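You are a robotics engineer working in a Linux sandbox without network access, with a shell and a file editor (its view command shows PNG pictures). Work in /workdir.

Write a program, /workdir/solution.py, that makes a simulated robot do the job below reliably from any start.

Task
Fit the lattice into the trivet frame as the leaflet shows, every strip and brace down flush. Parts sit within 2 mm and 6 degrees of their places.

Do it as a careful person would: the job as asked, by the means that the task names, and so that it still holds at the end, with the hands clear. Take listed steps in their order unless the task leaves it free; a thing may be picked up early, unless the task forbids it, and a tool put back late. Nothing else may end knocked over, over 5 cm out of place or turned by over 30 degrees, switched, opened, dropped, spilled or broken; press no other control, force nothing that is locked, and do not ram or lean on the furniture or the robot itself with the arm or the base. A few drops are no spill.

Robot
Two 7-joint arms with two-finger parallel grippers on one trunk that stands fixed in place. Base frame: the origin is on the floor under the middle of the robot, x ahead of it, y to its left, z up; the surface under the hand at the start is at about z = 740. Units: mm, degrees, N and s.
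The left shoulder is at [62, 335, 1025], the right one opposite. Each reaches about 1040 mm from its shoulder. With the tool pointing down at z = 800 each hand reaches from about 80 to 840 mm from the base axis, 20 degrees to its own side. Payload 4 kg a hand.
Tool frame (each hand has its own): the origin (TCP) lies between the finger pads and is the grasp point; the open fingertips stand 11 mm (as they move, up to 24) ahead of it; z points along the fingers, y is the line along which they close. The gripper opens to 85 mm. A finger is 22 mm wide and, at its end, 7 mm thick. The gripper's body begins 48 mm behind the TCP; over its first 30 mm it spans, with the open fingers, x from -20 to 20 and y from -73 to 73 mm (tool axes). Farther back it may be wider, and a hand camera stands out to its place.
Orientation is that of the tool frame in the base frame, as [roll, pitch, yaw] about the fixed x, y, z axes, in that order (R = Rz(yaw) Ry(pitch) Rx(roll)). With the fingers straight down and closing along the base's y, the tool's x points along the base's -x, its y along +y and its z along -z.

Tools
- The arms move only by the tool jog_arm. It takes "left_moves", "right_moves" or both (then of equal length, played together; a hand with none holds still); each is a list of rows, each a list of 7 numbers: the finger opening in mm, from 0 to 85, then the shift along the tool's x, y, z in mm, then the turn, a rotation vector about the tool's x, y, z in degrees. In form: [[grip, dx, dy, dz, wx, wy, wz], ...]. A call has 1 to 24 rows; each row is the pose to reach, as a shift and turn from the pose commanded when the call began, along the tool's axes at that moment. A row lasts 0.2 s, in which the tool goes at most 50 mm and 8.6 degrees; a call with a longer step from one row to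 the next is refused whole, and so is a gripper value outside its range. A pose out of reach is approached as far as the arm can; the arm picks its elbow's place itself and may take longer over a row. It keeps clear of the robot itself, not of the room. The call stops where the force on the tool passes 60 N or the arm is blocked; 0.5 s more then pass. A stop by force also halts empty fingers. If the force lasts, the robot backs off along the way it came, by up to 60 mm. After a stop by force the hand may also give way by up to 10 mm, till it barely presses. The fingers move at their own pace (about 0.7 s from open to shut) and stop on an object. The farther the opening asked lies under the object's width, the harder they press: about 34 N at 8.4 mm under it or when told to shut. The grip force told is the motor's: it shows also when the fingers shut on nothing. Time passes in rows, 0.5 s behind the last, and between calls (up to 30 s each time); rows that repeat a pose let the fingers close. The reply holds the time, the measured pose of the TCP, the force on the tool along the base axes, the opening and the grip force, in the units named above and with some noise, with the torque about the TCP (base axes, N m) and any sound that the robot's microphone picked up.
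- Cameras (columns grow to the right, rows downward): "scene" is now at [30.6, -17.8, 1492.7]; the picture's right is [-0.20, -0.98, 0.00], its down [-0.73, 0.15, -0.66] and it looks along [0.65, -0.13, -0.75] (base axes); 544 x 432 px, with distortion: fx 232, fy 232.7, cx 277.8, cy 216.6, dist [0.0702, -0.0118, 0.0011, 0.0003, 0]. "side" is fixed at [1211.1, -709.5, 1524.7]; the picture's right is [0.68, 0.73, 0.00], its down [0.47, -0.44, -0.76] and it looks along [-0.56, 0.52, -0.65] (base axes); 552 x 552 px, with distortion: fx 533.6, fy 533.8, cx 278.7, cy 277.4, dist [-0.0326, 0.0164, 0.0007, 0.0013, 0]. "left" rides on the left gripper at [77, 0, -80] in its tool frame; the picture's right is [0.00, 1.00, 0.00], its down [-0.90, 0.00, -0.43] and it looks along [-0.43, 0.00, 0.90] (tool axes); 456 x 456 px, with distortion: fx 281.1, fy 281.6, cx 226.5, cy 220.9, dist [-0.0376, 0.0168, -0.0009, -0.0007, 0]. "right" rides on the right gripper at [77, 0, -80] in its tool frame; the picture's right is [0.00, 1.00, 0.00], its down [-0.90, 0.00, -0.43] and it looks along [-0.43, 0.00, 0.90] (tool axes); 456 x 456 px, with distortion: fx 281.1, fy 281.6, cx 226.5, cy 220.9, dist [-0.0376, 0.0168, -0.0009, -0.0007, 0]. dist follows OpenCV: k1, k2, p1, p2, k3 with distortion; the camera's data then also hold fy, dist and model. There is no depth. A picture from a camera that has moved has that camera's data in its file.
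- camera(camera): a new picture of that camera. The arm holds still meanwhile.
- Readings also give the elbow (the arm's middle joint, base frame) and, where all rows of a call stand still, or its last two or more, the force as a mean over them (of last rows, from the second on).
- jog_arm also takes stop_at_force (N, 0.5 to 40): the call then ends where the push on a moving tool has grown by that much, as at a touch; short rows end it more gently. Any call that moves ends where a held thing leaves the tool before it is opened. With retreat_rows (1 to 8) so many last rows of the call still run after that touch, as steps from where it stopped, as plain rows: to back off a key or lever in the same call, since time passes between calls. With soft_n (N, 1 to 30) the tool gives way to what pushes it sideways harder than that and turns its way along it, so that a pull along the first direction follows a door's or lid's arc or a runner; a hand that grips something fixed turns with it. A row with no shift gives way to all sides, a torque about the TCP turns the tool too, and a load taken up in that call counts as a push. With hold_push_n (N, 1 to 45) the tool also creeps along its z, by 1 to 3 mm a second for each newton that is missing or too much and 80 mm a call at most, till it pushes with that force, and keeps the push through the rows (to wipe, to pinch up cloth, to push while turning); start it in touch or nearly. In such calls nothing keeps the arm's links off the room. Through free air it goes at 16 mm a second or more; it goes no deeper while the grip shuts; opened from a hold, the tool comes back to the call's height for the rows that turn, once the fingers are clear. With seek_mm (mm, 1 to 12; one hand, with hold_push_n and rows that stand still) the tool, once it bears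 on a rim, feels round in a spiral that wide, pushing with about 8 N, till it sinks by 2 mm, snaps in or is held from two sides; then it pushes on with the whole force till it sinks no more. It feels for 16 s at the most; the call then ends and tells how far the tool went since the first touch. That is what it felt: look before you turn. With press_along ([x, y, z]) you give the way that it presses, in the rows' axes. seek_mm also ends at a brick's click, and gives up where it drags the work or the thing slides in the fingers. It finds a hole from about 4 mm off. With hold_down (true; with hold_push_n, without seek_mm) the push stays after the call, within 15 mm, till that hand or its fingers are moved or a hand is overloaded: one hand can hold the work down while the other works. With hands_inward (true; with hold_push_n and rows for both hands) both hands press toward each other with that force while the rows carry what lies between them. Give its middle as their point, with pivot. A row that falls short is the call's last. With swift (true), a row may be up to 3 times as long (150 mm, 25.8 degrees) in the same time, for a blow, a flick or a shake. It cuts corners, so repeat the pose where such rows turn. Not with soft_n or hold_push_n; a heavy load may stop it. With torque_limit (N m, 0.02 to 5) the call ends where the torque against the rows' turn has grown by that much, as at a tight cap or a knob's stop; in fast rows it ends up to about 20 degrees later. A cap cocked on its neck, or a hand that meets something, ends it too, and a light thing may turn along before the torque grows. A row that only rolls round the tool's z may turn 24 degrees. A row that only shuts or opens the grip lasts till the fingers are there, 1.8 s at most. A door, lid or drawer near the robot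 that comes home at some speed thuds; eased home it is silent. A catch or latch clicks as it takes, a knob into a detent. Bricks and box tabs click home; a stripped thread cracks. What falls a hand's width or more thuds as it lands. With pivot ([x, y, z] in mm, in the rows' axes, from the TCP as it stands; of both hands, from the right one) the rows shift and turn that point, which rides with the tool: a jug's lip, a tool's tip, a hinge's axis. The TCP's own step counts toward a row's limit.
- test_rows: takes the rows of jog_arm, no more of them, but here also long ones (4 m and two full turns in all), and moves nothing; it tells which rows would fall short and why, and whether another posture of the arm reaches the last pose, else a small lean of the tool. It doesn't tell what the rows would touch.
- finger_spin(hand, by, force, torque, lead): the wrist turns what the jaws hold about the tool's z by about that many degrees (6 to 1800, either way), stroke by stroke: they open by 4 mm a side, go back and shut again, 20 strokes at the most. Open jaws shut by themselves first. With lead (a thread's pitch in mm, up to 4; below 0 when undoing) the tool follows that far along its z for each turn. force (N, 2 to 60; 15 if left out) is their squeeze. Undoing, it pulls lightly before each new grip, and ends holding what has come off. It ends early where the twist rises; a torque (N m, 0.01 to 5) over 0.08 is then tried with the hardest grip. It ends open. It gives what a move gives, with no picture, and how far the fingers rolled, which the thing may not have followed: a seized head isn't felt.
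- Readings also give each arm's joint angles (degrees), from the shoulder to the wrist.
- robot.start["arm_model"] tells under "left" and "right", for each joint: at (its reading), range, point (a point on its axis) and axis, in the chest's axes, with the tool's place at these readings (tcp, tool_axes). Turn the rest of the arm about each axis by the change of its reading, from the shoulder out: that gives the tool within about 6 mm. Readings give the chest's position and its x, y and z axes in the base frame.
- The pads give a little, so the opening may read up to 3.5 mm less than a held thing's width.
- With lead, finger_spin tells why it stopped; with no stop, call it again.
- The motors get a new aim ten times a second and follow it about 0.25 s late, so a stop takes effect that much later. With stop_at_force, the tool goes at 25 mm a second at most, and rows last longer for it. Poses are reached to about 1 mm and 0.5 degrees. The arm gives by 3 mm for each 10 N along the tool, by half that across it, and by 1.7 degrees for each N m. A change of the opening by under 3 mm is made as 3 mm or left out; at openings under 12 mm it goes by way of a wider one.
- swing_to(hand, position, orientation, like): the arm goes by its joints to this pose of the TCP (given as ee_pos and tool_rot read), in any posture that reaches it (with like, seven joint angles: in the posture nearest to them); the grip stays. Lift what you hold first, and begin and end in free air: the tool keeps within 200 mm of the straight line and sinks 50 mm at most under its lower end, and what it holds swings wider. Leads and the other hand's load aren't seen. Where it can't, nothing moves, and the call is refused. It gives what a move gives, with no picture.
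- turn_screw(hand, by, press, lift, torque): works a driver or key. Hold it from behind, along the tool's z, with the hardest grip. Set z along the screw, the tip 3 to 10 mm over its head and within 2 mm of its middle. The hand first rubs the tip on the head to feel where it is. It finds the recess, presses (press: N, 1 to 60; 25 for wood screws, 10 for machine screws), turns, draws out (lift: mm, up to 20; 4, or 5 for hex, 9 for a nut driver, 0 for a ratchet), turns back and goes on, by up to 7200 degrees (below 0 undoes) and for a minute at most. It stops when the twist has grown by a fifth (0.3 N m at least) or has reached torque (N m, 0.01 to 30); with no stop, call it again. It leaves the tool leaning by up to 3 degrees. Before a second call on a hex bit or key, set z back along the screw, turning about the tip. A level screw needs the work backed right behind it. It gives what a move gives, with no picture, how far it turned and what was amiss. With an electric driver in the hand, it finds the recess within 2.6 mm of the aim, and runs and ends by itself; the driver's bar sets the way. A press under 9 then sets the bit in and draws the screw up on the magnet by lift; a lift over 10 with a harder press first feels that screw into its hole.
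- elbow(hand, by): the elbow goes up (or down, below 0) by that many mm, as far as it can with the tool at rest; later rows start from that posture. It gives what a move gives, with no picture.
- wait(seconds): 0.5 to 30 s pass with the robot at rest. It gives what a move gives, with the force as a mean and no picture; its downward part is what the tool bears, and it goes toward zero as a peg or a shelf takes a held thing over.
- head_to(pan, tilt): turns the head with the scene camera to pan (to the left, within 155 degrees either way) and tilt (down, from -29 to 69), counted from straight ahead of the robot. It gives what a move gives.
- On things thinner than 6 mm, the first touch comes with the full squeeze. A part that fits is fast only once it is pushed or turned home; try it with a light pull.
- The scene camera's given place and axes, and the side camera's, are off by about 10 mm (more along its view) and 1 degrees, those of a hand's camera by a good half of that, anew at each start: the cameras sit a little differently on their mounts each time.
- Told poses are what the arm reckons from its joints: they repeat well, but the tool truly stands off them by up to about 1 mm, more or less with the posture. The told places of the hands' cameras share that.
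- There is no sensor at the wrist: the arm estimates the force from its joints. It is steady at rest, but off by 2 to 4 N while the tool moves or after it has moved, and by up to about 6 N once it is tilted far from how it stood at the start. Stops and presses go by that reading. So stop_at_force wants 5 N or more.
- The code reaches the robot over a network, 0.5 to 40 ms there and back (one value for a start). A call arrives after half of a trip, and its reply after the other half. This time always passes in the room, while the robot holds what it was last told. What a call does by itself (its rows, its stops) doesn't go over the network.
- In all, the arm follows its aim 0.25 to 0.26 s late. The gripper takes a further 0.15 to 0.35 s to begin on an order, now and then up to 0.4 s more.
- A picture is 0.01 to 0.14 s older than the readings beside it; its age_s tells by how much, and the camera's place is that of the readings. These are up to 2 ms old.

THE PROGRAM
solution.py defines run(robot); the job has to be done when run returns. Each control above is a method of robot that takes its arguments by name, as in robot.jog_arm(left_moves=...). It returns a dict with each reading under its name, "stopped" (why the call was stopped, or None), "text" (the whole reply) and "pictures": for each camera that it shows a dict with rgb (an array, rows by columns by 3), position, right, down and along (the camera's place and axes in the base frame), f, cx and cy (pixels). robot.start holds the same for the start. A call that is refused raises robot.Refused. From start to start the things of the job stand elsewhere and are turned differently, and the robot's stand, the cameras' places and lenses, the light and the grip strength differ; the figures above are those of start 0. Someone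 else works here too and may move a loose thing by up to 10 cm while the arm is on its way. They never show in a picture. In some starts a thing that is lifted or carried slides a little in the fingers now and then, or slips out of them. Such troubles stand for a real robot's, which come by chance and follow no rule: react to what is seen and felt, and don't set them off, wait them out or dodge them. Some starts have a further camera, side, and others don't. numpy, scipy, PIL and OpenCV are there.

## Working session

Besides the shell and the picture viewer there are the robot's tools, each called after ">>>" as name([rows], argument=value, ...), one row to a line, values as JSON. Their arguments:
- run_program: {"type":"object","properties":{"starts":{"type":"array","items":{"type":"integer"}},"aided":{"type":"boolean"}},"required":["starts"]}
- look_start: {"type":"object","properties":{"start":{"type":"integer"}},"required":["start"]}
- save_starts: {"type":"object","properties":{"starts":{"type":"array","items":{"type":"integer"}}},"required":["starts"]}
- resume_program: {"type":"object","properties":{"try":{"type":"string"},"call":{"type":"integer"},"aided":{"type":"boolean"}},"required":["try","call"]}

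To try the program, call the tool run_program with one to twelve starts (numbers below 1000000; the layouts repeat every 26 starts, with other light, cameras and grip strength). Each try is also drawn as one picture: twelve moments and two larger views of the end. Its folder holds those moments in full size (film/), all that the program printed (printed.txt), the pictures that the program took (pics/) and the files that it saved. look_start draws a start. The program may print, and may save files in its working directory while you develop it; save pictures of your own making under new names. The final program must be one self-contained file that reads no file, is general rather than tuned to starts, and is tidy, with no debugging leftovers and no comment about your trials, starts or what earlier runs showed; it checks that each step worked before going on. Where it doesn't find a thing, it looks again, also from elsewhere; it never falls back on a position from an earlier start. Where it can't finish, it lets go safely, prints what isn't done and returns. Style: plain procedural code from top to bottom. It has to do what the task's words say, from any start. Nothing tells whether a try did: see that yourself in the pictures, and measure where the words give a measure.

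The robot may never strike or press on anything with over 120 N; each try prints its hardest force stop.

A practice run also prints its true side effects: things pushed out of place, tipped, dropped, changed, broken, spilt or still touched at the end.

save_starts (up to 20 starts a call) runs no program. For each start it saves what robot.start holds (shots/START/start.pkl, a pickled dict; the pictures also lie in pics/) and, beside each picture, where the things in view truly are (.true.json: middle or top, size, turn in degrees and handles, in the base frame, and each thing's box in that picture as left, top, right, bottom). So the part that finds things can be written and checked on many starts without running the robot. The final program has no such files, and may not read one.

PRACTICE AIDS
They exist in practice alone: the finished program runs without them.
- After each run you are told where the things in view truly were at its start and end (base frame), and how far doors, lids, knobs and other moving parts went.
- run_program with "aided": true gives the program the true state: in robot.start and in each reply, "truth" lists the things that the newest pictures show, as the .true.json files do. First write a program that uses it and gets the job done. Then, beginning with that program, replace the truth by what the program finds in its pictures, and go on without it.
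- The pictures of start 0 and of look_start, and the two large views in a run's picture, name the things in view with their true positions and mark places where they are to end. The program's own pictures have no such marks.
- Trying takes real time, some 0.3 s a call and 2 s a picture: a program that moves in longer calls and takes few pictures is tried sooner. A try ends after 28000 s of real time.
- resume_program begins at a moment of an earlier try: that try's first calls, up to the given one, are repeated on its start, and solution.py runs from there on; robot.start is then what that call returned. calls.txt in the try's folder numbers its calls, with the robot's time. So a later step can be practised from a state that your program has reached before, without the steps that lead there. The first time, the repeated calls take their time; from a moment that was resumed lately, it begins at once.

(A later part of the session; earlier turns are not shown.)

>>> run_program(starts=[0,1,2,3,4,5])

```text
start 0: the program ran to its end; ended at 1544 s after 1057 calls; force stops 0; side effects: none; picture: runs/019_start0/film.png
truly, at the start (base frame, mm): trivet frame middle [755.0, -129.0, 754.0], turned 167.0 degrees; bearer strip middle [755.0, -395.0, 760.0], turned 90.0 degrees; cross strip middle [494.0, -472.0, 743.0], turned -86.0 degrees; bearer strip middle [711.0, -395.0, 760.0], turned 90.0 degrees; cross strip middle [579.0, -395.0, 760.0], turned 90.0 degrees; bearer strip middle [667.0, -395.0, 760.0], turned 90.0 degrees; cross strip middle [535.0, -395.0, 760.0], turned 90.0 degrees; cherry brace middle [711.0, 94.0, 760.0], turned 75.0 degrees; cherry brace middle [791.0, 203.0, 742.0], turned 137.0 degrees; cherry brace middle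 [635.0, 92.0, 760.0], turned 90.0 degrees; cherry brace middle [574.0, 133.0, 760.0], turned -163.0 degrees; cherry brace middle [754.0, 149.0, 760.0], turned -8.0 degrees; cherry brace middle [647.0, 157.0, 760.0], turned -167.0 degrees; cherry brace middle [682.0, 258.0, 742.0], turned -158.0 degrees; cherry brace middle [585.0, 237.0, 760.0], turned -173.0 degrees; trivet leaflet middle [395.0, -147.0, 873.0], turned 91.0 degrees
truly, at the end (base frame, mm): trivet frame middle [752.0, -125.0, 754.0], turned 168.0 degrees; bearer strip middle [761.0, -80.0, 759.0], turned -12.0 degrees; cross strip middle [797.0, -134.0, 759.0], turned -102.0 degrees; bearer strip middle [742.0, -170.0, 759.0], turned -12.0 degrees; cross strip middle [707.0, -115.0, 759.0], turned -102.0 degrees; bearer strip middle [752.0, -125.0, 759.0], turned -12.0 degrees; cross strip middle [752.0, -125.0, 759.0], turned -102.0 degrees; cherry brace middle [689.0, -88.0, 759.0], turned 33.0 degrees; cherry brace middle [760.0, -197.0, 759.0], turned -147.0 degrees; cherry brace middle [679.0, -133.0, 759.0], turned 123.0 degrees; cherry brace middle [715.0, -187.0, 759.0], turned 123.0 degrees; cherry brace middle [788.0, -62.0, 759.0], turned -57.0 degrees; cherry brace middle [815.0, -162.0, 759.0], turned -147.0 degrees; cherry brace middle [824.0, -117.0, 759.0], turned 123.0 degrees; cherry brace middle [743.0, -53.0, 759.0], turned -148.0 degrees; strip board middle [645.0, -395.0, 748.0], turned 90.0 degrees
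Trouble: a part slipped out of the right hand.
Trouble: the cross has slid too far in the fingers.
Trouble: the brace has slid too far in the fingers.
Trouble: the fingers missed a brace.
Trouble: the fingers missed a brace.
Trouble: a part slipped out of the left hand.
Trouble: a part slipped out of the left hand.
Done: all strips and braces sit flush in the frame.

start 1: the program ran to its end; ended at 1683 s after 1189 calls; force stops 1, the hardest at 60 N; side effects: none; picture: runs/019_start1/film.png
truly, at the start (base frame, mm): trivet frame middle [780.0, 19.0, 754.0], turned 7.0 degrees; bearer strip middle [755.0, -245.0, 760.0], turned 90.0 degrees; cross strip middle [623.0, -245.0, 760.0], turned 90.0 degrees; bearer strip middle [711.0, -245.0, 760.0], turned 90.0 degrees; cross strip middle [579.0, -245.0, 760.0], turned 90.0 degrees; bearer strip middle [667.0, -245.0, 760.0], turned 90.0 degrees; cross strip middle [493.0, -320.0, 752.0], turned -51.0 degrees; cherry brace middle [756.0, 266.0, 760.0], turned -42.0 degrees; cherry brace middle [693.0, 369.0, 760.0], turned -75.0 degrees; cherry brace middle [635.0, 242.0, 760.0], turned 90.0 degrees; cherry brace middle [585.0, 201.0, 760.0], turned 23.0 degrees; cherry brace middle [687.0, 308.0, 760.0], turned 152.0 degrees; cherry brace middle [776.0, 336.0, 742.0], turned -91.0 degrees; cherry brace middle [634.0, 374.0, 760.0], turned -26.0 degrees; cherry brace middle [542.0, 296.0, 749.0], turned -92.0 degrees; brace board middle [660.0, 290.0, 748.0], turned 90.0 degrees
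truly, at the end (base frame, mm): trivet frame middle [779.0, 13.0, 754.0], turned 7.0 degrees; bearer strip middle [784.0, -33.0, 759.0], turned -173.0 degrees; cross strip middle [779.0, 13.0, 759.0], turned 97.0 degrees; bearer strip middle [779.0, 13.0, 759.0], turned -173.0 degrees; cross strip middle [733.0, 8.0, 759.0], turned 97.0 degrees; bearer strip middle [774.0, 59.0, 759.0], turned -173.0 degrees; cross strip middle [825.0, 18.0, 759.0], turned -83.0 degrees; cherry brace middle [748.0, 79.0, 759.0], turned -128.0 degrees; cherry brace middle [764.0, -58.0, 759.0], turned -39.0 degrees; cherry brace middle [708.0, 28.0, 759.0], turned 52.0 degrees; cherry brace middle [845.0, 44.0, 759.0], turned 142.0 degrees; cherry brace middle [713.0, -18.0, 759.0], turned 141.0 degrees; cherry brace middle [851.0, -1.0, 759.0], turned 52.0 degrees; cherry brace middle [810.0, -53.0, 759.0], turned -129.0 degrees; cherry brace middle [793.0, 84.0, 759.0], turned -39.0 degrees; blue cloth middle [377.0, 458.0, 759.0], its own corners [[423.0, 411.0, 741.0], [466.0, 482.0, 759.0], [284.0, 501.0, 741.0], [287.0, 357.0, 741.0]], 27% lying open
Trouble: the fingers missed a brace.
Trouble: the fingers missed a brace.
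Trouble: the fingers missed a brace.
Trouble: the fingers missed a brace.
Trouble: the fingers missed a brace.
Trouble: the fingers missed a brace.
Trouble: the fingers missed a brace.
Trouble: the fingers missed a brace.
Trouble: the fingers missed a brace.
Trouble: the fingers missed a brace.
Trouble: the fingers missed a brace.
Trouble: the fingers missed a brace.
Trouble: the fingers missed a brace.
Trouble: the fingers missed a brace.
Trouble: the fingers missed a brace.
Trouble: the fingers missed a brace.
Trouble: the fingers missed a brace.
Trouble: the brace has slid too far in the fingers.
Done: all strips and braces sit flush in the frame.

start 2: the program ran to its end; ended at 2808 s after 2033 calls; force stops 0; side effects: none; picture: runs/019_start2/film.png
truly, at the start (base frame, mm): trivet frame middle [722.0, -92.0, 754.0], turned 98.0 degrees; bearer strip middle [755.0, -345.0, 760.0], turned 90.0 degrees; cross strip middle [623.0, -345.0, 760.0], turned 90.0 degrees; bearer strip middle [711.0, -345.0, 760.0], turned 90.0 degrees; cross strip middle [579.0, -345.0, 760.0], turned 90.0 degrees; bearer strip middle [667.0, -345.0, 760.0], turned 90.0 degrees; cross strip middle [540.0, -364.0, 761.0], turned -95.0 degrees; cherry brace middle [639.0, 304.0, 749.0], turned 3.0 degrees; cherry brace middle [754.0, 284.0, 760.0], turned 2.0 degrees; cherry brace middle [655.0, 189.0, 760.0], turned -117.0 degrees; cherry brace middle [675.0, 80.0, 749.0], turned -4.0 degrees; cherry brace middle [783.0, 166.0, 742.0], turned 112.0 degrees; cherry brace middle [695.0, 264.0, 760.0], turned -57.0 degrees; cherry brace middle [616.0, 260.0, 760.0], turned 93.0 degrees; cherry brace middle [592.0, 172.0, 760.0], turned 139.0 degrees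; trivet leaflet middle [393.0, -104.0, 873.0], turned 89.0 degrees
truly, at the end (base frame, mm): trivet frame middle [635.0, -78.0, 754.0], turned 98.0 degrees; bearer strip middle [681.0, -71.0, 759.0], turned 98.0 degrees; cross strip middle [641.0, -123.0, 759.0], turned -172.0 degrees; bearer strip middle [590.0, -84.0, 759.0], turned 98.0 degrees; cross strip middle [635.0, -78.0, 759.0], turned -172.0 degrees; bearer strip middle [635.0, -78.0, 759.0], turned 98.0 degrees; cross strip middle [629.0, -32.0, 759.0], turned 8.0 degrees; cherry brace middle [564.0, -63.0, 759.0], turned 53.0 degrees; cherry brace middle [649.0, -6.0, 759.0], turned -37.0 degrees; cherry brace middle [570.0, -110.0, 759.0], turned -37.0 degrees; cherry brace middle [707.0, -91.0, 759.0], turned 52.0 degrees; cherry brace middle [783.0, 166.0, 742.0], turned 112.0 degrees; cherry brace middle [622.0, -149.0, 759.0], turned -37.0 degrees; cherry brace middle [604.0, -12.0, 759.0], turned 53.0 degrees; cherry brace middle [667.0, -143.0, 759.0], turned -127.0 degrees; blue cloth middle [377.0, 358.0, 759.0], its own corners [[423.0, 311.0, 741.0], [466.0, 382.0, 759.0], [284.0, 401.0, 741.0], [287.0, 257.0, 741.0]], 27% lying open
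Trouble: the brace has slid too far in the fingers.
Trouble: the brace has slid too far in the fingers.
Trouble: no brace was found that a hand can take.
Trouble: no brace was found that a hand can take.
Trouble: no brace was found that a hand can take.
Trouble: no brace was found that a hand can take.
Trouble: no brace was found that a hand can take.
Trouble: no brace was found that a hand can take.
Trouble: no brace was found that a hand can take.
Trouble: no brace was found that a hand can take.
Trouble: no brace was found that a hand can take.
Trouble: no brace was found that a hand can take.
Trouble: no brace was found that a hand can take.
Trouble: no brace was found that a hand can take.
Trouble: no brace was found that a hand can take.
Trouble: no brace was found that a hand can take.
Trouble: no brace was found that a hand can take.
Trouble: no brace was found that a hand can take.
Trouble: no brace was found that a hand can take.
Trouble: no brace was found that a hand can take.
Trouble: no brace was found that a hand can take.
Trouble: no brace was found that a hand can take.
Trouble: no brace was found that a hand can take.
Trouble: no brace was found that a hand can take.
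Trouble: no brace was found that a hand can take.
Trouble: no brace was found that a hand can take.
Not done: still to fit are 1 x brace.

start 3: the program ran to its end; ended at 1193 s after 829 calls; force stops 0; side effects: none; picture: runs/019_start3/film.png
truly, at the start (base frame, mm): trivet frame middle [710.0, -118.0, 754.0], turned -103.0 degrees; bearer strip middle [755.0, -395.0, 760.0], turned 90.0 degrees; cross strip middle [623.0, -395.0, 760.0], turned 90.0 degrees; bearer strip middle [711.0, -395.0, 760.0], turned 90.0 degrees; cross strip middle [536.0, -420.0, 760.0], turned 47.0 degrees; bearer strip middle [667.0, -395.0, 760.0], turned 90.0 degrees; cross strip middle [685.0, -284.0, 760.0], turned -180.0 degrees; cherry brace middle [697.0, 121.0, 760.0], turned -48.0 degrees; cherry brace middle [781.0, 248.0, 749.0], turned -81.0 degrees; cherry brace middle [635.0, 92.0, 760.0], turned 90.0 degrees; cherry brace middle [541.0, 230.0, 742.0], turned 101.0 degrees; cherry brace middle [783.0, 99.0, 749.0], turned 156.0 degrees; cherry brace middle [700.0, 275.0, 742.0], turned -33.0 degrees; cherry brace middle [596.0, 255.0, 756.0], turned -77.0 degrees; cherry brace middle [544.0, 65.0, 749.0], turned 89.0 degrees; brace board middle [660.0, 140.0, 748.0], turned 90.0 degrees
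truly, at the end (base frame, mm): trivet frame middle [705.0, -119.0, 754.0], turned -104.0 degrees; bearer strip middle [705.0, -119.0, 759.0], turned -104.0 degrees; cross strip middle [694.0, -164.0, 759.0], turned 166.0 degrees; bearer strip middle [661.0, -108.0, 759.0], turned -104.0 degrees; cross strip middle [716.0, -74.0, 759.0], turned 166.0 degrees; bearer strip middle [750.0, -130.0, 759.0], turned 76.0 degrees; cross strip middle [705.0, -119.0, 759.0], turned -14.0 degrees; cherry brace middle [667.0, -181.0, 759.0], turned -59.0 degrees; cherry brace middle [744.0, -57.0, 759.0], turned -59.0 degrees; cherry brace middle [633.0, -125.0, 759.0], turned 121.0 degrees; cherry brace middle [777.0, -113.0, 759.0], turned 121.0 degrees; cherry brace middle [644.0, -80.0, 759.0], turned -149.0 degrees; cherry brace middle [767.0, -158.0, 759.0], turned -149.0 degrees; cherry brace middle [699.0, -47.0, 759.0], turned -149.0 degrees; cherry brace middle [711.0, -191.0, 759.0], turned 32.0 degrees; strip board middle [645.0, -395.0, 748.0], turned 90.0 degrees
Done: all strips and braces sit flush in the frame.

start 4: the program ran to its end; ended at 2854 s after 1975 calls; force stops 0; side effects: none; picture: runs/019_start4/film.png
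truly, at the start (base frame, mm): trivet frame middle [746.0, -3.0, 754.0], turned 163.0 degrees; bearer strip middle [755.0, -295.0, 760.0], turned 90.0 degrees; cross strip middle [623.0, -295.0, 760.0], turned 90.0 degrees; bearer strip middle [711.0, -295.0, 760.0], turned 90.0 degrees; cross strip middle [599.0, -360.0, 760.0], turned -93.0 degrees; bearer strip middle [667.0, -295.0, 760.0], turned 90.0 degrees; cross strip middle [535.0, -295.0, 760.0], turned 90.0 degrees; cherry brace middle [735.0, 192.0, 760.0], turned 90.0 degrees; cherry brace middle [682.0, 238.0, 760.0], turned 101.0 degrees; cherry brace middle [778.0, 234.0, 742.0], turned -90.0 degrees; cherry brace middle [552.0, 131.0, 749.0], turned 102.0 degrees; cherry brace middle [611.0, 304.0, 760.0], turned 82.0 degrees; cherry brace middle [690.0, 321.0, 760.0], turned -35.0 degrees; cherry brace middle [606.0, 208.0, 760.0], turned -65.0 degrees; cherry brace middle [699.0, 144.0, 760.0], turned -174.0 degrees; trivet leaflet middle [390.0, -15.0, 873.0], turned 89.0 degrees
truly, at the end (base frame, mm): trivet frame middle [652.0, -2.0, 754.0], turned 164.0 degrees; bearer strip middle [665.0, 42.0, 759.0], turned 164.0 degrees; cross strip middle [696.0, -15.0, 759.0], turned -106.0 degrees; bearer strip middle [652.0, -2.0, 759.0], turned -16.0 degrees; cross strip middle [608.0, 11.0, 759.0], turned 74.0 degrees; bearer strip middle [639.0, -46.0, 759.0], turned -16.0 degrees; cross strip middle [652.0, -2.0, 759.0], turned -106.0 degrees; cherry brace middle [693.0, 58.0, 759.0], turned 119.0 degrees; cherry brace middle [592.0, 39.0, 759.0], turned 28.0 degrees; cherry brace middle [759.0, -52.0, 742.0], turned 79.0 degrees; cherry brace middle [712.0, -43.0, 759.0], turned -151.0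 degrees; cherry brace middle [649.0, 70.0, 759.0], turned 30.0 degrees; cherry brace middle [579.0, -5.0, 759.0], turned -62.0 degrees; cherry brace middle [610.0, -62.0, 759.0], turned -61.0 degrees; cherry brace middle [655.0, -75.0, 759.0], turned -151.0 degrees; blue cloth middle [377.0, 408.0, 759.0], its own corners [[423.0, 361.0, 741.0], [466.0, 432.0, 759.0], [284.0, 451.0, 741.0], [287.0, 307.0, 741.0]], 27% lying open
Trouble: the brace has slid too far in the fingers.
Trouble: the brace has slid too far in the fingers.
Trouble: the brace has slid too far in the fingers.
Trouble: a part slipped out of the left hand.
Trouble: no brace was found that a hand can take.
Trouble: no brace was found that a hand can take.
Trouble: no brace was found that a hand can take.
Trouble: no brace was found that a hand can take.
Trouble: no brace was found that a hand can take.
Trouble: no brace was found that a hand can take.
Trouble: no brace was found that a hand can take.
Trouble: no brace was found that a hand can take.
Trouble: no brace was found that a hand can take.
Trouble: no brace was found that a hand can take.
Trouble: no brace was found that a hand can take.
Trouble: no brace was found that a hand can take.
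Trouble: no brace was found that a hand can take.
Trouble: no brace was found that a hand can take.
Trouble: no brace was found that a hand can take.
Trouble: no brace was found that a hand can take.
Trouble: no brace was found that a hand can take.
Trouble: no brace was found that a hand can take.
Trouble: no brace was found that a hand can take.
Trouble: no brace was found that a hand can take.
Trouble: no brace was found that a hand can take.
Trouble: no brace was found that a hand can take.
Not done: still to fit are 1 x brace.

start 5: the program ran to its end; ended at 1089 s after 787 calls; force stops 0; side effects: none; picture: runs/019_start5/film.png
truly, at the start (base frame, mm): trivet frame middle [687.0, -30.0, 754.0], turned 76.0 degrees; bearer strip middle [755.0, -295.0, 760.0], turned 90.0 degrees; cross strip middle [623.0, -295.0, 760.0], turned 90.0 degrees; bearer strip middle [711.0, -295.0, 760.0], turned 90.0 degrees; cross strip middle [579.0, -295.0, 760.0], turned 90.0 degrees; bearer strip middle [667.0, -295.0, 760.0], turned 90.0 degrees; cross strip middle [535.0, -295.0, 760.0], turned 90.0 degrees; cherry brace middle [732.0, 345.0, 760.0], turned 97.0 degrees; cherry brace middle [676.0, 205.0, 760.0], turned 86.0 degrees; cherry brace middle [627.0, 208.0, 760.0], turned 86.0 degrees; cherry brace middle [570.0, 170.0, 760.0], turned -25.0 degrees; cherry brace middle [785.0, 305.0, 749.0], turned -129.0 degrees; cherry brace middle [678.0, 334.0, 760.0], turned 3.0 degrees; cherry brace middle [662.0, 278.0, 760.0], turned 73.0 degrees; cherry brace middle [545.0, 354.0, 742.0], turned 74.0 degrees; trivet leaflet middle [399.0, 65.0, 873.0], turned 94.0 degrees
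truly, at the end (base frame, mm): trivet frame middle [683.0, -28.0, 754.0], turned 78.0 degrees; bearer strip middle [638.0, -19.0, 759.0], turned -102.0 degrees; cross strip middle [673.0, -73.0, 759.0], turned 168.0 degrees; bearer strip middle [727.0, -37.0, 759.0], turned 78.0 degrees; cross strip middle [692.0, 17.0, 759.0], turned -12.0 degrees; bearer strip middle [683.0, -28.0, 759.0], turned -102.0 degrees; cross strip middle [682.0, -28.0, 759.0], turned 168.0 degrees; cherry brace middle [610.0, -36.0, 759.0], turned 123.0 degrees; cherry brace middle [719.0, 35.0, 759.0], turned 123.0 degrees; cherry brace middle [745.0, -64.0, 759.0], turned 33.0 degrees; cherry brace middle [691.0, -101.0, 759.0], turned 34.0 degrees; cherry brace middle [620.0, 8.0, 759.0], turned -147.0 degrees; cherry brace middle [674.0, 44.0, 759.0], turned 33.0 degrees; cherry brace middle [646.0, -91.0, 759.0], turned -57.0 degrees; cherry brace middle [755.0, -19.0, 759.0], turned -57.0 degrees; blue cloth middle [377.0, 408.0, 759.0], its own corners [[423.0, 361.0, 741.0], [466.0, 432.0, 759.0], [284.0, 451.0, 741.0], [287.0, 307.0, 741.0]], 27% lying open
Trouble: the fingers missed a brace.
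Done: all strips and braces sit flush in the frame.
```

```bash
cd /workdir; for s in 0 1 2 3 4 5; do echo "== $s"; grep -E "^(mount|leaflet|notches|DRAG|  dragged|FLUSH|PRESS|  pressed|PUT)" runs/019_start$s/log.txt | cut -c1-250; tail -n 400 runs/019_start$s/log.txt | grep "^-- call" | tail -1; done
```

```text
== 0
mount 5 [0.  0.8 0.4 0.7 0.6] [-0.33 -0.86  1.93  0.06  0.19 -0.67] [-0.85  2.46 -2.    0.36  0.13 -0.07] [ 755.32 -129.22  740.  ] -12.98955027407593
leaflet 0.77 [ 488.93 -149.38] 1
mount 14 [1.3 1.5 0.6 0.5 0.6 0.7 1.4 0.9 0.9 1.2 0.7 1.1 0.6 1.5] [-0.67  0.26  1.65  0.22  0.35 -0.57] [-1.08  2.55 -2.42  0.34  0.14  0.01] [ 755.35 -129.67  740.6 ] -13.054205320215344
notches [(24, 0.121), (18, 0.011)]
DRAG [ 755.42 -129.3   740.6 ] [ 635.35 -109.67  740.6 ] right 0.2987568349234309 [-96.     0.    40.38]
  dragged F=[4.2, -2.4, -1.4] w=14.0 ff=34.0 [-1.42  3.69  0.38 -0.5   0.1   0.25]
FLUSH 8 0.86[0.2 0.2]
PUT DOWN [565.  325.  749.6]
PUT DOWN [690.  325.  743.1]
PUT DOWN [715.  300.  743.1]
DRAG [ 638.48 -111.31  740.6 ] [ 758.81 -130.9   740.6 ] right 1.9962920071061394 [-69.   -96.    40.38]
  dragged F=[-8.5, 0.1, 2.4] w=14.0 ff=33.8 [-5.91 -2.11  0.58 -0.01 -0.9  -1.18]
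FLUSH 8 0.90[ 0.  -0.1] 0.93[0.  0.1] 0.93[0.1 0. ] 0.84[ 0.2 -0.1] 0.87[0.3 0.1] 0.87[ 0.1 -0.1] 0.88[0.3 0.2] 0.86[0.2 0.5] 0.84[0.2 0.2] 0.85[0.1 0.3] 0.91[-0.1  0.7] 0.96[0.  0.1] 0.88[-0.2  0.6] 0.92[0.2 0.1]
-- call 1035 t 1494.5 cpu 102 MB 267
== 1
mount 3 [0.4 0.5 0.1] [ 5.78  0.26  6.84  0.72  0.49 -0.09] [ 3.76 -3.87  5.59 -0.16  0.21 -0.02] [781.24  19.8  740.02] 7.593636351520175
leaflet 0.79 [478.65  23.74] 1
mount 13 [0.6 0.8 0.7 0.6 0.5 1.  1.1 0.6 0.8 0.8 0.4 0.9 0.6] [6.07 0.89 6.92 0.75 0.36 0.21] [ 5.34 -2.01  7.22 -0.17 -0.05  0.3 ] [779.9   18.58 739.97] 7.218205814914492
notches [(24, 0.164), (17, -0.005)]
DRAG [779.45  18.26 739.97] [619.9   38.58 739.97] left 0.2643675790918018 [-96.     0.    40.38]
  dragged F=[4.3, -1.1, 0.6] w=13.9 ff=20.4 [-1.2  -3.11  0.85  0.3  -0.   -0.18]
FLUSH 8 0.84[0.2 0.1]
FLUSH 8 0.86[-0.1  0.4]
PUT DOWN [ 465.   -325.    748.97]
DRAG [624.02  34.74 739.97] [783.57  14.54 739.97] left 2.106127770813484 [-96.    69.    40.38]
  dragged F=[-8.1, 0.5, 3.2] w=13.9 ff=21.0 [ 0.77  3.73  0.35 -0.8  -0.3   0.68]
FLUSH 8 0.88[-0.1  0.3] 0.92[-0.1  0.3] 0.94[-0.2  0.2] 0.88[ 0.1 -0.1] 0.85[ 0.2 -0. ] 0.90[-0.1 -0.1] 0.88[0.3 0.4] 0.95[0.1 0.4] 0.83[0.3 0.3] 0.84[0.2 0.2] 0.93[-0.2  0.4] 0.92[0.3 0.2] 0.92[-0.  -0.2] 0.95[ 0.3 -0.3]
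-- call 1169 t 1640.5 cpu 114 MB 266
== 2
mount 5 [0.2 1.2 0.4 0.6 0.5] [-6.8  -0.64  0.6  -0.21  0.24 -0.29] [-1.68  1.91 -3.69 -0.53 -0.33  0.15] [721.37 -90.34 739.99] 8.592166929335557
leaflet 0.77 [ 487.12 -111.42] 0
mount 14 [1.8 1.  1.2 1.9 1.7 1.8 2.3 2.2 1.6 2.2 0.7 0.8 0.9 0.7] [-5.66 -0.28  2.3  -0.03  0.32 -0.08] [-1.46  1.41 -4.27 -0.6  -0.43  0.41] [721.53 -91.63 740.33] 8.315046692506687
notches [(24, 0.006), (19, 0.128)]
DRAG [721.75 -91.25 740.33] [631.53 -71.63 740.33] right 0.2319312139392667 [ 0.   96.   40.38]
  dragged F=[4.8, -3.0, 1.5] w=14.1 ff=45.4 [-2.87  2.47  1.12 -0.3  -0.    0.52]
PUT DOWN [565.   350.   749.33]
PUT DOWN [665.   350.   749.33]
FLUSH 8 0.87[-0.1  0.4]
-- call 2032 t 2804.0 cpu 339 MB 269
== 3
mount 6 [0.4 1.2 0.6 0.8 1.  0.4] [ -2.27   2.32 -11.26  -0.21   0.3    0.85] [ 4.98  3.35  1.34 -0.3   0.3   0.1 ] [ 710.01 -117.79  739.98] -12.487005693578055
leaflet 0.78 [ 495.6  -124.44] 0
mount 14 [0.7 0.8 0.7 0.7 1.  1.  0.3 0.6 0.5 0.3 1.  0.5 0.5 0.5] [ -1.28   3.3  -12.25  -0.08   0.16   0.78] [ 5.03  3.1   1.5  -0.32  0.27  0.18] [ 710.15 -117.98  739.73] -12.548367107168774
notches [(24, -0.006), (17, 0.177)]
DRAG [ 709.96 -117.93  739.73] [640.15 -97.98 739.73] right 0.29017175780788784 [ 0.   96.   40.38]
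  dragged F=[5.5, -2.9, 2.3] w=14.0 ff=39.6 [-0.98  2.43  0.32 -0.3  -0.1   0.05]
FLUSH 8 0.81[0.1 0.4]
PUT DOWN [740.   300.   742.23]
FLUSH 8 0.84[0.4 0.1]
DRAG [ 641.8  -100.85  739.73] [ 711.73 -120.95  739.73] right 2.004238978446012 [96.   69.   40.38]
  dragged F=[-6.2, 1.4, 1.9] w=14.0 ff=40.0 [4.43 1.43 0.32 0.1  0.7  0.76]
FLUSH 8 0.86[ 0.2 -0.6] 0.87[-0.3 -0.1] 0.85[ 0.2 -0.3] 0.95[0.2 0.1] 0.88[0.3 0.1] 0.86[0.1 0.1] 0.95[0.3 0.3] 0.93[-0.   0.6] 0.82[0.2 0.1] 0.84[0.1 0.4] 0.90[-0.1  0.2] 0.92[ 0.2 -0.3] 0.85[0.1 0.2] 0.88[ 0.5 -0.1]
-- call 807 t 1145.2 cpu 76 MB 266
== 4
mount 4 [0.1 0.4 0.6 0.3] [-5.61  0.58  0.43 -0.05 -0.1   0.02] [-2.28  5.71 -7.83 -0.32  0.79  0.33] [745.28  -1.52 739.99] -16.337343148592186
leaflet 0.79 [484.34 -21.04] -1
mount 13 [0.4 0.5 0.9 0.5 0.5 0.7 0.9 0.7 0.3 0.9 1.1 0.4 0.4] [-6.04  0.52  1.59  0.25  0.06  0.3 ] [-2.37  5.56 -8.12 -0.31  0.74  0.56] [746.25  -2.27 740.  ] -16.57473339233684
notches [(24, 0.13), (17, -0.002)]
DRAG [746.1   -2.23 740.  ] [646.25  -2.27 740.  ] right 0.23190887501778348 [-96.     0.    40.38]
  dragged F=[6.7, -1.7, -0.5] w=14.1 ff=30.7 [-0.75  4.88 -0.02 -0.4   0.2  -0.27]
PUT DOWN [515. 325. 749.]
PUT DOWN [565. 375. 749.]
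PUT DOWN [565. 375. 749.]
-- call 1973 t 2847.4 cpu 315 MB 268
== 5
mount 6 [0.3 0.5 0.5 0.8 1.3 1.3] [-0.93  3.26 -1.27 -0.02 -0.67 -0.43] [ 0.62  4.88  3.69 -0.22  0.39 -0.04] [686.87 -30.43 739.99] -14.475564758612707
leaflet 0.8 [494.35  67.57] 4
mount 14 [0.5 0.6 0.5 0.9 1.3 1.5 0.5 0.9 0.3 0.6 0.6 0.5 0.6 1. ] [-1.16  3.28 -1.32 -0.02 -0.66 -0.4 ] [ 0.33  4.63  3.98 -0.24  0.43 -0.05] [686.63 -30.49 739.91] -14.487275001560764
notches [(24, -0.003), (19, 0.136)]
DRAG [686.66 -30.5  739.91] [656.63   9.51 739.91] right 0.29380397117346285 [ 0.   96.   40.38]
  dragged F=[3.4, -3.7, -2.1] w=13.9 ff=29.0 [-3.33  4.39  1.6  -0.2  -0.4   1.11]
FLUSH 8 0.84[0.1 0.2]
DRAG [658.65  -0.92 739.91] [688.41 -41.04 739.91] right 1.9827389532266688 [-69.    96.    40.38]
  dragged F=[-1.6, 4.7, 0.5] w=14.9 ff=29.1 [ 3.6  -4.42 -0.    0.4   0.29 -1.47]
FLUSH 8 0.86[-0.3 -0. ] 0.87[ 0.1 -0.3] 0.87[-0.2  0.1] 0.96[0.2 0.2] 0.92[0.3 0.1] 0.92[0.1 0.3] 0.94[ 0.3 -0.1] 0.90[-0.4  0.6] 0.85[ 0.3 -0. ] 0.86[0.1 0.2] 0.91[-0.   0.4] 0.93[ 0.5 -0.3] 0.77[0.1 0.6] 0.86[0.4 0.5]
-- call 766 t 1042.4 cpu 69 MB 267
```

```bash
cd /workdir; for s in 0 5; do echo "== $s"; grep -v -E "^-- call|ends|  frame" runs/019_start$s/log.txt | grep -B4 -A2 TROUBLE | cut -c1-150; done
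```

```text
== 0
  seated 2.3 0.98 [0.05 0.78]
PICK cross [ 493.76 -472.5   743.6 ] right 24.7 18.0 [-62.   -21.7    0.     0.   127.28 127.28] 12.0
  last look 102 0.91 243 [ 0.73 -0.04 -0.43  0.01  0.08 -0.18]
  closed 18.0 18.0 F=[0.3, 0.5, 0.6] w=18.0 ff=33.5
TROUBLE a part slipped out of the right hand
  cand 0.98 [ 490. -475.] 94 16 cross 0.92 807 [ 491.42 -474.41  743.54] True
inspect cross [ 491.37 -474.44  743.6 ] 94.7 [ 0. -1. -0.] 0.92 108
--
  closed 6.0 6.0 F=[-0.1, -1.8, 1.5] w=6.0 ff=32.6
INSERT cross left [46.  0.]
  work 0.88 518 [ 0.6  -0.61 -0.14 -0.01  0.02 -0.02]
  held [112, 113] 0.95 290 [-0.27  0.04  0.11 -0.41  0.13  0.01]
TROUBLE the cross has slid too far in the fingers
HAND OVER left [645.3  106.26 902.94] [ 0.3  -0.04 -0.95] [-62.     0.    22.34   0.   180.     0.  ] 4.0
  held [115] 0.91 80 [-0.06 -0.14 -0.16  0.01 -0.19  0.03]
--
  closed 4.8 5.0 F=[-0.2, 0.6, 0.9] w=4.8 ff=31.0
INSERT brace left [23. 69.]
  work 0.87 599 [ 0.3  -0.7   0.03  0.   -0.05  0.04]
  held [158] 0.87 42 [ 0.62 -0.13  1.23 -0.07  0.42  0.03]
TROUBLE the brace has slid too far in the fingers
PUT DOWN [565.  325.  749.6]
  cand 0.75 [565. 325.] 122 11 brace 0.99 432 [565.2  325.31 750.28] True
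--
  seated 0.5 0.91 [0.44 0.28]
PICK brace [681.89 257.16 743.1 ] left 13.2 56.0 [  0.    19.61 -12.13  60.36 -60.36  74.54] 12.0
  last look 176 0.98 132 [ 0.54 -0.06 -0.34 -0.01  0.15 -0.  ]
  closed 0.0 56.0 F=[-3.6, -0.3, 11.7] w=0.0 ff=24.3
TROUBLE the fingers missed a brace
  cand 0.95 [692.5 257.5] 19 13 brace 0.91 523 [693.45 257.57 742.31] True
inspect brace [693.33 258.32 742.66] 21.3 [-0.    1.    0.05] 0.89 182
PICK brace [693.33 258.32 742.66] left 13.4 56.0 [  0.    18.8   -5.92  73.68 -73.68  66.34] 12.0
  last look 183 0.9 154 [-0.77 -0.09  0.72  0.06 -0.13  0.  ]
  closed 0.0 56.0 F=[-3.5, -1.6, 14.1] w=0.0 ff=23.9
TROUBLE the fingers missed a brace
  cand 0.95 [717.5 262.5] 19 12 brace 0.88 544 [718.37 264.36 741.32] True
inspect brace [718.3  264.78 741.39] 21.3 [-0.01  1.    0.04] 0.92 189
--
inspect brace [689.82 324.05 743.1 ] 119.8 [0. 1. 0.] 0.82 195
PICK brace [689.82 324.05 743.1 ] left 11.0 56.0 [  0.    17.76   0.    69.28  69.28 -69.28] 12.0
  last look 196 0.99 165 [ 0.15 -0.08  0.02 -0.05  0.21  0.  ]
  closed 55.6 56.0 F=[-1.0, -0.4, 4.1] w=55.6 ff=33.6
TROUBLE a part slipped out of the left hand
  cand 0.93 [697.5 312.5] 129 11 brace 0.9 526 [697.49 312.95 743.1 ] True
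inspect brace [697.4  313.15 743.1 ] 119.4 [0. 1. 0.] 0.88 202
--
  closed 55.6 56.0 F=[-1.2, -2.1, 3.8] w=55.6 ff=33.5
HAND OVER left [622.31  10.37 884.37] [-0.13 -0.59 -0.8 ] [  0.     0.   -22.32   0.     0.   180.  ] 0.0
  held [219] 0.91 117 [ 0.09  0.67  0.15 -3.93 -0.05  0.06] first 0.79 117
  held [220] 0.31 101 [-0.18 -2.51 -0.01 -0.2  -0.    0.05]
TROUBLE a part slipped out of the left hand
  cand 0.93 [632.5  22.5] 103 16 brace 0.93 490 [634.19  25.5  749.93] True
inspect brace [634.27  25.91 751.35] 106.2 [0.28 0.94 0.18] 0.9 226
== 5
  seated 0.5 0.86 [0.15 0.44]
PICK brace [544.81 353.9  742.41] left 37.0 56.0 [  0.    17.76   0.    69.28 -69.28  69.28] 12.0
  last look 142 0.96 151 [-0.2  -0.06  0.05  0.04  0.3   0.  ]
  closed 4.7 56.0 F=[-0.7, 1.1, 7.2] w=4.7 ff=26.1
TROUBLE the fingers missed a brace
  cand 0.96 [547.5 370. ] 71 15 brace 0.91 575 [546.9  370.72 741.15] True
inspect brace [546.63 370.53 742.41] 75.0 [-0.  1. -0.] 0.91 148
```

```bash
cd /workdir; echo "== 1";  grep -v -E "^-- call|ends|  frame|cand" runs/019_start1/log.txt | grep -B3 -A1 TROUBLE | cut -c1-130 | head -48; for s in 0 1 2 3 4 5; do echo "== $s picks (not plain)"; grep -E -A5 "^PICK.* (56|18)\.0 " runs/019_start$s/log.txt | grep -E "^(PICK|TROUBLE|  closed|HAND|PUT)" | cut -c1-120 | awk '{printf "%s%s", ($1=="PICK"?"\n":" | "), ($1=="PICK"?$0:($1=="closed"?$1" "$2" "$4$5$6:$1" "$2" "$3" "$4))}' | tr -s ' ' | tail -n 7; echo; done
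```

```text
== 1
PICK brace [775.86 335.62 742.47] left 12.3 56.0 [  0.    18.8    1.92  64.84 -64.84  72.01] 12.0
  last look 156 0.96 165 [-0.31 -0.03  0.07 -0.01 -0.15 -0.01]
  closed 0.0 56.0 F=[-0.1, 1.0, 9.4] w=0.0 ff=10.9
TROUBLE the fingers missed a brace
inspect brace [777.13 318.75 742.47] 88.9 [-0.  1. -0.] 0.96 162
PICK brace [777.13 318.75 742.47] left 12.3 56.0 [  0.    18.8    1.92  64.84 -64.84  72.01] 12.0
  last look 163 0.96 165 [ 0.04 -0.05 -0.26 -0.01  0.07 -0.01]
  closed 0.0 56.0 F=[0.5, -0.6, 2.9] w=0.0 ff=11.3
TROUBLE the fingers missed a brace
inspect brace [780.42 305.72 742.47] 87.9 [-0.  1.  0.] 0.95 169
PICK brace [780.42 305.72 742.47] left 11.9 56.0 [  0.    18.8   -2.08  64.84 -64.84  72.01] 12.0
  last look 170 0.98 165 [-0.17 -0.05 -0.14 -0.   -0.12 -0.01]
  closed 0.0 56.0 F=[-0.3, -1.4, 9.7] w=0.0 ff=11.1
TROUBLE the fingers missed a brace
inspect brace [782.99 293.36 742.47] 85.8 [-0.  1.  0.] 0.91 176
PICK brace [782.99 293.36 742.47] left 11.9 56.0 [  0.    18.8   -2.08  64.84 -64.84  72.01] 12.0
  last look 177 0.92 165 [ 0.08 -0.05  0.12 -0.01 -0.09 -0.  ]
  closed 0.0 56.0 F=[1.1, -0.7, 1.4] w=0.0 ff=17.1
TROUBLE the fingers missed a brace
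inspect brace [785.16 274.39 742.47] 85.3 [-0.  1. -0.] 0.89 183
PICK brace [785.16 274.39 742.47] left 11.9 56.0 [  0.    18.8   -2.08  64.84 -64.84  72.01] 12.0
  last look 184 0.92 165 [-0.18 -0.05  0.07 -0.   -0.03 -0.02]
  closed 0.0 56.0 F=[-0.9, -1.7, 2.7] w=0.0 ff=11.2
TROUBLE the fingers missed a brace
inspect brace [788.13 261.06 742.47] 83.4 [-0.  1.  0.] 0.9 190
PICK brace [788.13 261.06 742.47] left 11.9 56.0 [  0.    18.8   -2.08  64.84 -64.84  72.01] 12.0
  last look 191 0.86 165 [-0.2  -0.06 -0.15  0.01 -0.11 -0.02]
  closed 0.0 56.0 F=[-1.0, -3.4, -1.9] w=0.0 ff=15.5
TROUBLE the fingers missed a brace
inspect brace [790.41 254.75 742.47] 80.6 [-0.  1.  0.] 0.92 197
PICK brace [790.41 254.75 742.47] left 11.9 56.0 [  0.    18.8   -2.08  64.84 -64.84  72.01] 12.0
  last look 198 0.86 165 [ 0.01 -0.06 -0.26  0.   -0.19 -0.02]
  closed 0.0 56.0 F=[-0.2, -1.4, -0.7] w=0.0 ff=15.9
TROUBLE the fingers missed a brace
inspect brace [792.13 245.4  742.47] 78.4 [-0.  1. -0.] 0.94 204
PICK brace [792.13 245.4  742.47] left 11.9 56.0 [  0.    18.8   -2.08  64.84 -64.84  72.01] 12.0
  last look 205 0.94 165 [-0.17 -0.04 -0.08  0.    0.04 -0.02]
  closed 0.0 56.0 F=[-1.9, 0.5, 1.3] w=0.0 ff=17.4
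TROUBLE the fingers missed a brace
inspect brace [794.95 240.82 742.47] 75.6 [ 0.  1. -0.] 0.88 211
PICK brace [794.95 240.82 742.47] left 11.9 56.0 [  0.    18.8   -2.08  64.84 -64.84  72.01] 12.0
  last look 212 0.78 165 [-0.11 -0.04 -0.02  0.   -0.36 -0.01]
  closed 0.0 56.0 F=[0.0, -2.1, 1.4] w=0.0 ff=16.1
TROUBLE the fingers missed a brace
inspect brace [794.73 228.09 742.47] 73.2 [-0.  1.  0.] 0.85 218
PICK brace [794.73 228.09 742.47] left 12.0 56.0 [  0.    18.8   -2.08  64.84 -64.84  72.01] 12.0
  last look 219 0.77 165 [ 0.26 -0.02 -0.4   0.01 -0.31 -0.01]
  closed 0.0 56.0 F=[-1.2, -1.8, -1.1] w=0.0 ff=11.6
== 0 picks (not plain)
PICK brace [693.33 258.32 742.66] left 13.4 56.0 [ 0. 18.8 -5.92 73.68 -73.68 66.34] 12.0 | closed 0.0 F=[-3.5,-1.6,14.1] | TROUBLE the fingers missed
PICK brace [791.73 202.09 743.1 ] left 38.4 18.0 [ 2.96 23.36 0. -7.56 -123.66 123.66] 12.0 | closed 18.0 F=[-0.5,-2.7,2.7] | PUT DOWN [690. 325.
PICK brace [689.82 324.05 743.1 ] left 11.0 56.0 [ 0. 17.76 0. 69.28 69.28 -69.28] 12.0 | closed 55.6 F=[-1.0,-0.4,4.1] | TROUBLE a part slipped
PICK brace [697.4 313.15 743.1 ] left 11.0 56.0 [ 0. 17.76 0. 69.28 69.28 -69.28] 12.0 | closed 55.6 F=[-1.0,-0.5,2.2] | HAND OVER left [559.42
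PICK brace [718.3 264.78 741.39] left 40.9 18.0 [ 8. 23.8 0. 90. 0. 0. ] 12.0 | closed 18.0 F=[-1.1,-0.2,2.5] | PUT DOWN [715. 300.
PICK brace [716.01 299.55 743.1 ] left 11.0 56.0 [ 0. 17.76 0. 69.28 69.28 -69.28] 12.0 | closed 55.6 F=[-1.2,-2.1,3.8] | HAND OVER left [622.31
PICK brace [634.27 25.91 751.35] right 33.1 18.0 [ 8. 22.2 0. 0. 127.28 -127.28] 12.0 | closed 18.0 F=[0.0,-0.8,2.9] | HAND OVER right [683.96
== 1 picks (not plain)
PICK brace [794.87 211.38 742.47] left 12.2 56.0 [ 0. 18.8 -2.08 64.84 -64.84 72.01] 12.0 | closed 20.8 F=[2.8,5.4,14.7] | TROUBLE the fingers missed
PICK brace [792.16 196.22 742.47] left 12.2 56.0 [ 0. 18.8 -2.08 64.84 -64.84 72.01] 12.0 | closed 0.0 F=[-0.5,-1.7,-1.3] | TROUBLE the fingers missed
PICK brace [792.16 188.39 742.47] left 12.3 56.0 [ 0. 18.8 -2.08 64.84 -64.84 72.01] 12.0 | closed 0.0 F=[-1.9,-1.8,10.1] | TROUBLE the fingers missed
PICK brace [788.98 174.68 742.47] left 12.3 56.0 [ 0. 18.8 -2.08 64.84 -64.84 72.01] 12.0 | closed 0.0 F=[0.7,-2.0,-0.9] | TROUBLE the fingers missed
PICK brace [787.7 163.9 742.47] left 12.4 56.0 [ 0. 18.8 -2.08 64.84 -64.84 72.01] 12.0 | closed 0.0 F=[-2.1,-0.7,-0.7] | TROUBLE the fingers missed
PICK brace [781.65 146.42 742.47] left 12.4 56.0 [ 0. 18.8 -2.08 64.84 -64.84 72.01] 12.0 | closed 0.0 F=[0.9,-0.8,1.0] | TROUBLE the fingers missed
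PICK brace [776.51 134.82 742.47] left 12.3 56.0 [ 0. 18.8 -2.08 64.84 -64.84 72.01] 12.0 | closed 55.2 F=[-2.0,-1.1,3.8] | HAND OVER left [621.48
== 2 picks (not plain)

== 3 picks (not plain)

PICK brace [699.91 274.77 742.23] left 11.0 56.0 [ 0. 17.76 0. 69.28 -69.28 69.28] 12.0 | closed 55.6 F=[-1.2,-0.2,3.5] | HAND OVER left [620.91
PICK brace [541.11 230.47 742.23] left 11.9 56.0 [ 0. 17.76 -8. 69.28 -69.28 69.28] 12.0 | closed 55.6 F=[-1.3,-0.5,4.4] | HAND OVER left [620.64
PICK brace [782.71 98.54 748.97] left 39.4 18.0 [ 9.1 24.55 0. -22.4 -115.23 115.23] 12.0 | closed 18.0 F=[-0.1,-1.0,2.0] | PUT DOWN [740. 300.
PICK brace [740.19 299.71 742.23] left 11.0 56.0 [ 0. 17.76 0. 69.28 69.28 -69.28] 12.0 | closed 55.6 F=[-0.5,-0.4,3.4] | HAND OVER left [675.95
== 4 picks (not plain)

PICK brace [777.67 234.41 742.5 ] left 37.3 56.0 [ 0. 19.61 -0.13 60.36 -60.36 74.54] 12.0 | closed 55.7 F=[-0.1,-1.3,2.1] | HAND OVER left [
== 5 picks (not plain)

PICK brace [544.81 353.9 742.41] left 37.0 56.0 [ 0. 17.76 0. 69.28 -69.28 69.28] 12.0 | closed 4.7 F=[-0.7,1.1,7.2] | TROUBLE the fingers missed
PICK brace [546.63 370.53 742.41] left 34.8 18.0 [ 10.96 23.36 0. -7.56 -123.66 123.66] 12.0 | closed 18.0 F=[0.3,0.7,1.8] | HAND OVER left [549.85
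```

```bash
cd /workdir; for s in 2 4; do echo "== $s"; grep -n -v -E "ends|  frame" runs/019_start$s/log.txt | grep -m1 -B12 -A8 "no brace" | cut -c1-150; done; grep -E "inspect" runs/019_start2/log.txt | head -14 | tail -8
```

```text
== 2
229:PICK brace [638.83 303.69 749.33] left 9.0 5.0 [  0.     4.22  21.95 170.     0.     0.  ] 12.0
230:  last look 156 0.93 136 [-0.17 -0.07  0.01  0.07  0.02 -0.05]
231:  closed 4.8 5.0 F=[0.8, 2.2, 0.0] w=4.8 ff=42.2
232:-- call 728 t 1030.6 cpu 73 MB 266
233:INSERT brace left [23. 69.]
234:  work 0.88 617 [-1.36  0.52  0.09  0.01 -0.09 -0.01]
235:  held [157, 158] 0.73 142 [ 0.43 -0.76  0.96  0.06 -0.45  0.06]
236:  work 0.88 507 [-0.03 -0.04  0.38  0.02 -0.11  0.  ]
237:  held [159, 160] 0.8 122 [-0.25  0.01 -0.1  -0.06 -0.   -0.16]
238:  trace 21:-0.4 20:-0.6 19:-0.5 18:-0.7 17:-0.1 16:0.5 15:0.4 14:0.1 13:0.6 11:-0.5 9:-0.7 7:-0.3 5:0.3 3:0.3 1:0.5 0:0.2 -1:0.9 -2:1.9
239:  seated -0.1 0.94 [ 0.79 -1.69]
240:-- call 762 t 1067.0 cpu 75 MB 266
241:TROUBLE no brace was found that a hand can take
242:-- call 762 t 1067.0 cpu 75 MB 266
244:-- call 765 t 1074.3 cpu 75 MB 266
245:brace board [0.86, 0.35, 0.37, 0.37, 0.05, 0.06] [659.85 189.85 740.97] 90.00259975668799
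246:strip board [0.73, 0.28, 0.37, 0.06, 0.18, 0.07] [ 634.99 -343.51  740.13] 89.60083330240934
247:  cand 0.91 [782.5 165. ] 109 9 brace 0.85 487 [783.13 165.4  744.12] True
248:inspect brace [783.17 164.73 742.83] 112.4 [ 0.  1. -0.] 0.83 188
249:-- call 817 t 1141.8 cpu 87 MB 267
250:TROUBLE no brace was found that a hand can take
== 4
256:  closed 55.7 56.0 F=[-0.1, -1.3, 2.1] w=55.7 ff=30.2
257:-- call 789 t 1156.3 cpu 74 MB 266
258:HAND OVER left [ 686.1  -131.6   916.87] [-0.12 -0.99  0.08] [  0.   -19.61   8.13 -78.03 -78.03 -63.18] 25.0
259:  held [158] 0.97 121 [-0.75  0.49  0.34  1.43 -0.22 -0.08]
260:  held [159] 0.94 123 [ 0.78 -0.53 -0.57 -2.26  0.24 -0.13]
261:  closed 0.0 56.0 F=[0.3, -4.8, 0.1] w=0.0 ff=25.0
262:TROUBLE a part slipped out of the left hand
263:-- call 798 t 1173.9 cpu 75 MB 266
265:-- call 802 t 1184.5 cpu 75 MB 266
266:  cand 0.95 [757.5 -52.5] 71 16 brace 0.98 251 [758.96 -51.82 742.96] True
267:inspect brace [758.94 -51.92 742.5 ] 78.9 [-0.  1.  0.] 0.92 165
268:-- call 812 t 1194.4 cpu 77 MB 266
269:TROUBLE no brace was found that a hand can take
270:-- call 812 t 1194.4 cpu 77 MB 266
272:-- call 815 t 1198.0 cpu 77 MB 266
273:brace board [0.83, 0.29, 0.38, 0.39, 0.15, 0.16] [660.33 240.82 739.89] 89.96131852591002
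274:strip board [0.87, 0.27, 0.37, 0.19, 0.09, 0.18] [ 644.9  -294.85  739.81] 90.09194527350138
275:  cand 0.89 [755.  -52.5] 77 11 brace 0.91 399 [759.14 -51.89 743.24] True
276:inspect brace [759.34 -51.87 742.5 ] 78.9 [0. 1. 0.] 0.92 191
277:-- call 867 t 1273.4 cpu 88 MB 268
278:TROUBLE no brace was found that a hand can take
inspect brace [591.46 171.59 760.33] 139.0 [-0.  0.  1.] 0.77 46
inspect brace [615.83 259.77 760.33] 93.4 [ 0. -0.  1.] 0.93 47
inspect brace [638.83 303.69 749.33] 2.6 [0. 0. 1.] 0.94 48
inspect brace [654.9  188.49 760.33] 63.4 [ 0. -0.  1.] 0.93 49
inspect brace [674.56  79.46 749.33] 175.8 [-0.  0.  1.] 0.94 50
inspect brace [694.71 263.22 760.33] 123.0 [0. 0. 1.] 0.93 51
inspect brace [753.63 283.33 760.33] 1.8 [0. 0. 1.] 0.85 52
inspect brace [783.17 165.15 742.84] 112.4 [-0.  1. -0.] 0.93 53
```

```bash
cd /workdir; grep -v -E "^[0-9]+ [0-9.]+ s (jog_arm|camera)$" runs/019_start1/calls.txt | head -5; grep -E "^  (closed|dragged)" runs/019_start1/log.txt | awk '{print $2,$4,$5,$6}' | tr -d 'F=[],' | awk '$4>12 || $4<-12' ; for s in 0 1 2 3 4 5; do grep -B1 -h "^FLUSH 8 [^ ]*\[[^]]*\]$" runs/019_start$s/log.txt >/dev/null; grep -E "^  seated" runs/019_start$s/log.txt | tr -s ' ' | cut -d' ' -f3- | tr '\n' ';' ; echo; done; grep -c "work .*" runs/019_start3/log.txt; grep -h -E "^  held" runs/019_start*/log.txt | grep first | cut -c1-120
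```

```text
4.3 0.6 w13.9 ff20.4
20.8 2.8 5.4 14.7
-8.1 3.2 w13.9 ff21.0
0.7 0.97 [-0.07 0.21];-0.1 0.98 [0.03 0.27];-0.4 0.97 [0.01 0.22];1.1 0.94 [0.57 0.96];2.3 0.98 [0.05 0.78];-0.1 0.9 [-0.09 -0.18];-1.1 1.0 [ 3.37 -1.62];0.4 0.9 [-0.47 1.91];0.1 0.91 [ 0.35 -0.13];-0.7 0.87 [ 0.17 -0.29];-0.3 1.0 [-0.73 -2.06];0.5 0.91 [0.44 0.28];0.0 0.93 [ 2.06 -0.67];-0.6 1.0 [1.26 2.43];
0.6 0.98 [0.37 0.03];0.9 0.98 [0.29 0.14];0.7 0.98 [ 0.09 -0.08];0.4 0.95 [0.09 0.13];1.2 0.96 [0.41 0.2 ];0.5 0.9 [ 0.24 -0.14];-0.5 0.93 [-0.87 -2.41];0.2 0.9 [1.8 0.2];0.6 0.9 [-0.61 2.98];0.7 0.96 [-0.27 2.51];-0.1 0.93 [0.97 1.49];0.8 0.87 [-0.16 0.84];-0.5 0.99 [ 0.77 -1.23];-0.1 0.98 [1.91 0.88];
0.3 0.95 [-0.1 0.03];-0.6 0.94 [-0.26 0.02];0.7 0.97 [0.21 0.16];0.6 0.97 [-0.1 -0.02];0.2 0.97 [-0.05 0.23];0.4 0.96 [-0.12 0.18];-0.6 1.0 [-2.49 -0.74];-0.8 0.92 [0.37 1.23];-0.4 1.0 [ 2.43 -1.28];2.2 0.99 [2.04 1.56];-0.2 1.0 [-3.16 -0.5 ];0.0 0.9 [-0.47 2.84];-0.1 0.94 [ 0.79 -1.69];
-0.3 0.99 [0.3 0.02];0.6 0.91 [ 0.32 -0.11];0.8 0.96 [ 0.12 -0.08];0.7 0.94 [0.06 0.36];0.2 0.94 [0.2 0.2];0.4 0.93 [-0.06 0.55];-1.1 1.0 [-1.35 3.59];0.9 0.9 [1.42 0.05];0.1 0.88 [0.23 0.09];0.3 0.96 [ 1.06 -0.2 ];0.3 0.85 [-0.08 1.66];1.2 0.95 [-2.3 0.67];1.2 0.88 [-0.01 0.7 ];0.3 0.96 [ 2.8 -1. ];
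0.4 0.97 [-0.17 0.08];1.0 0.97 [ 0.17 -0.14];-0.1 0.99 [0.2 0.03];0.8 0.98 [0.39 0.53];0.9 0.98 [0.15 0.44];2.6 0.99 [-0.37 0.59];-0.7 0.98 [ 0.33 -2.84];0.0 1.0 [1.34 2.22];-0.6 0.9 [0.47 0.84];0.4 0.95 [-0.01 0.73];-0.9 0.99 [-0.54 -2.87];1.6 1.0 [ 0.73 -3.6 ];0.1 0.91 [0.78 0.21];
0.8 0.98 [0.2 0.21];1.2 1.0 [-0. 0.27];0.0 0.93 [ 0.02 -0.21];0.6 0.96 [0.23 0.13];0.5 0.98 [0.25 0.06];-0.6 0.92 [ 0.36 -0.38];-0.7 0.95 [0.36 2.11];-0.8 1.0 [-1.99 2.75];-0.3 0.94 [ 1.37 -0.25];0.0 0.91 [0.54 0.18];-0.7 1.0 [-3.02 -0.77];0.9 0.89 [-0.01 1.33];0.5 0.86 [0.15 0.44];0.1 0.97 [1.32 2.39];
28
  held [219] 0.91 117 [ 0.09  0.67  0.15 -3.93 -0.05  0.06] first 0.79 117
```

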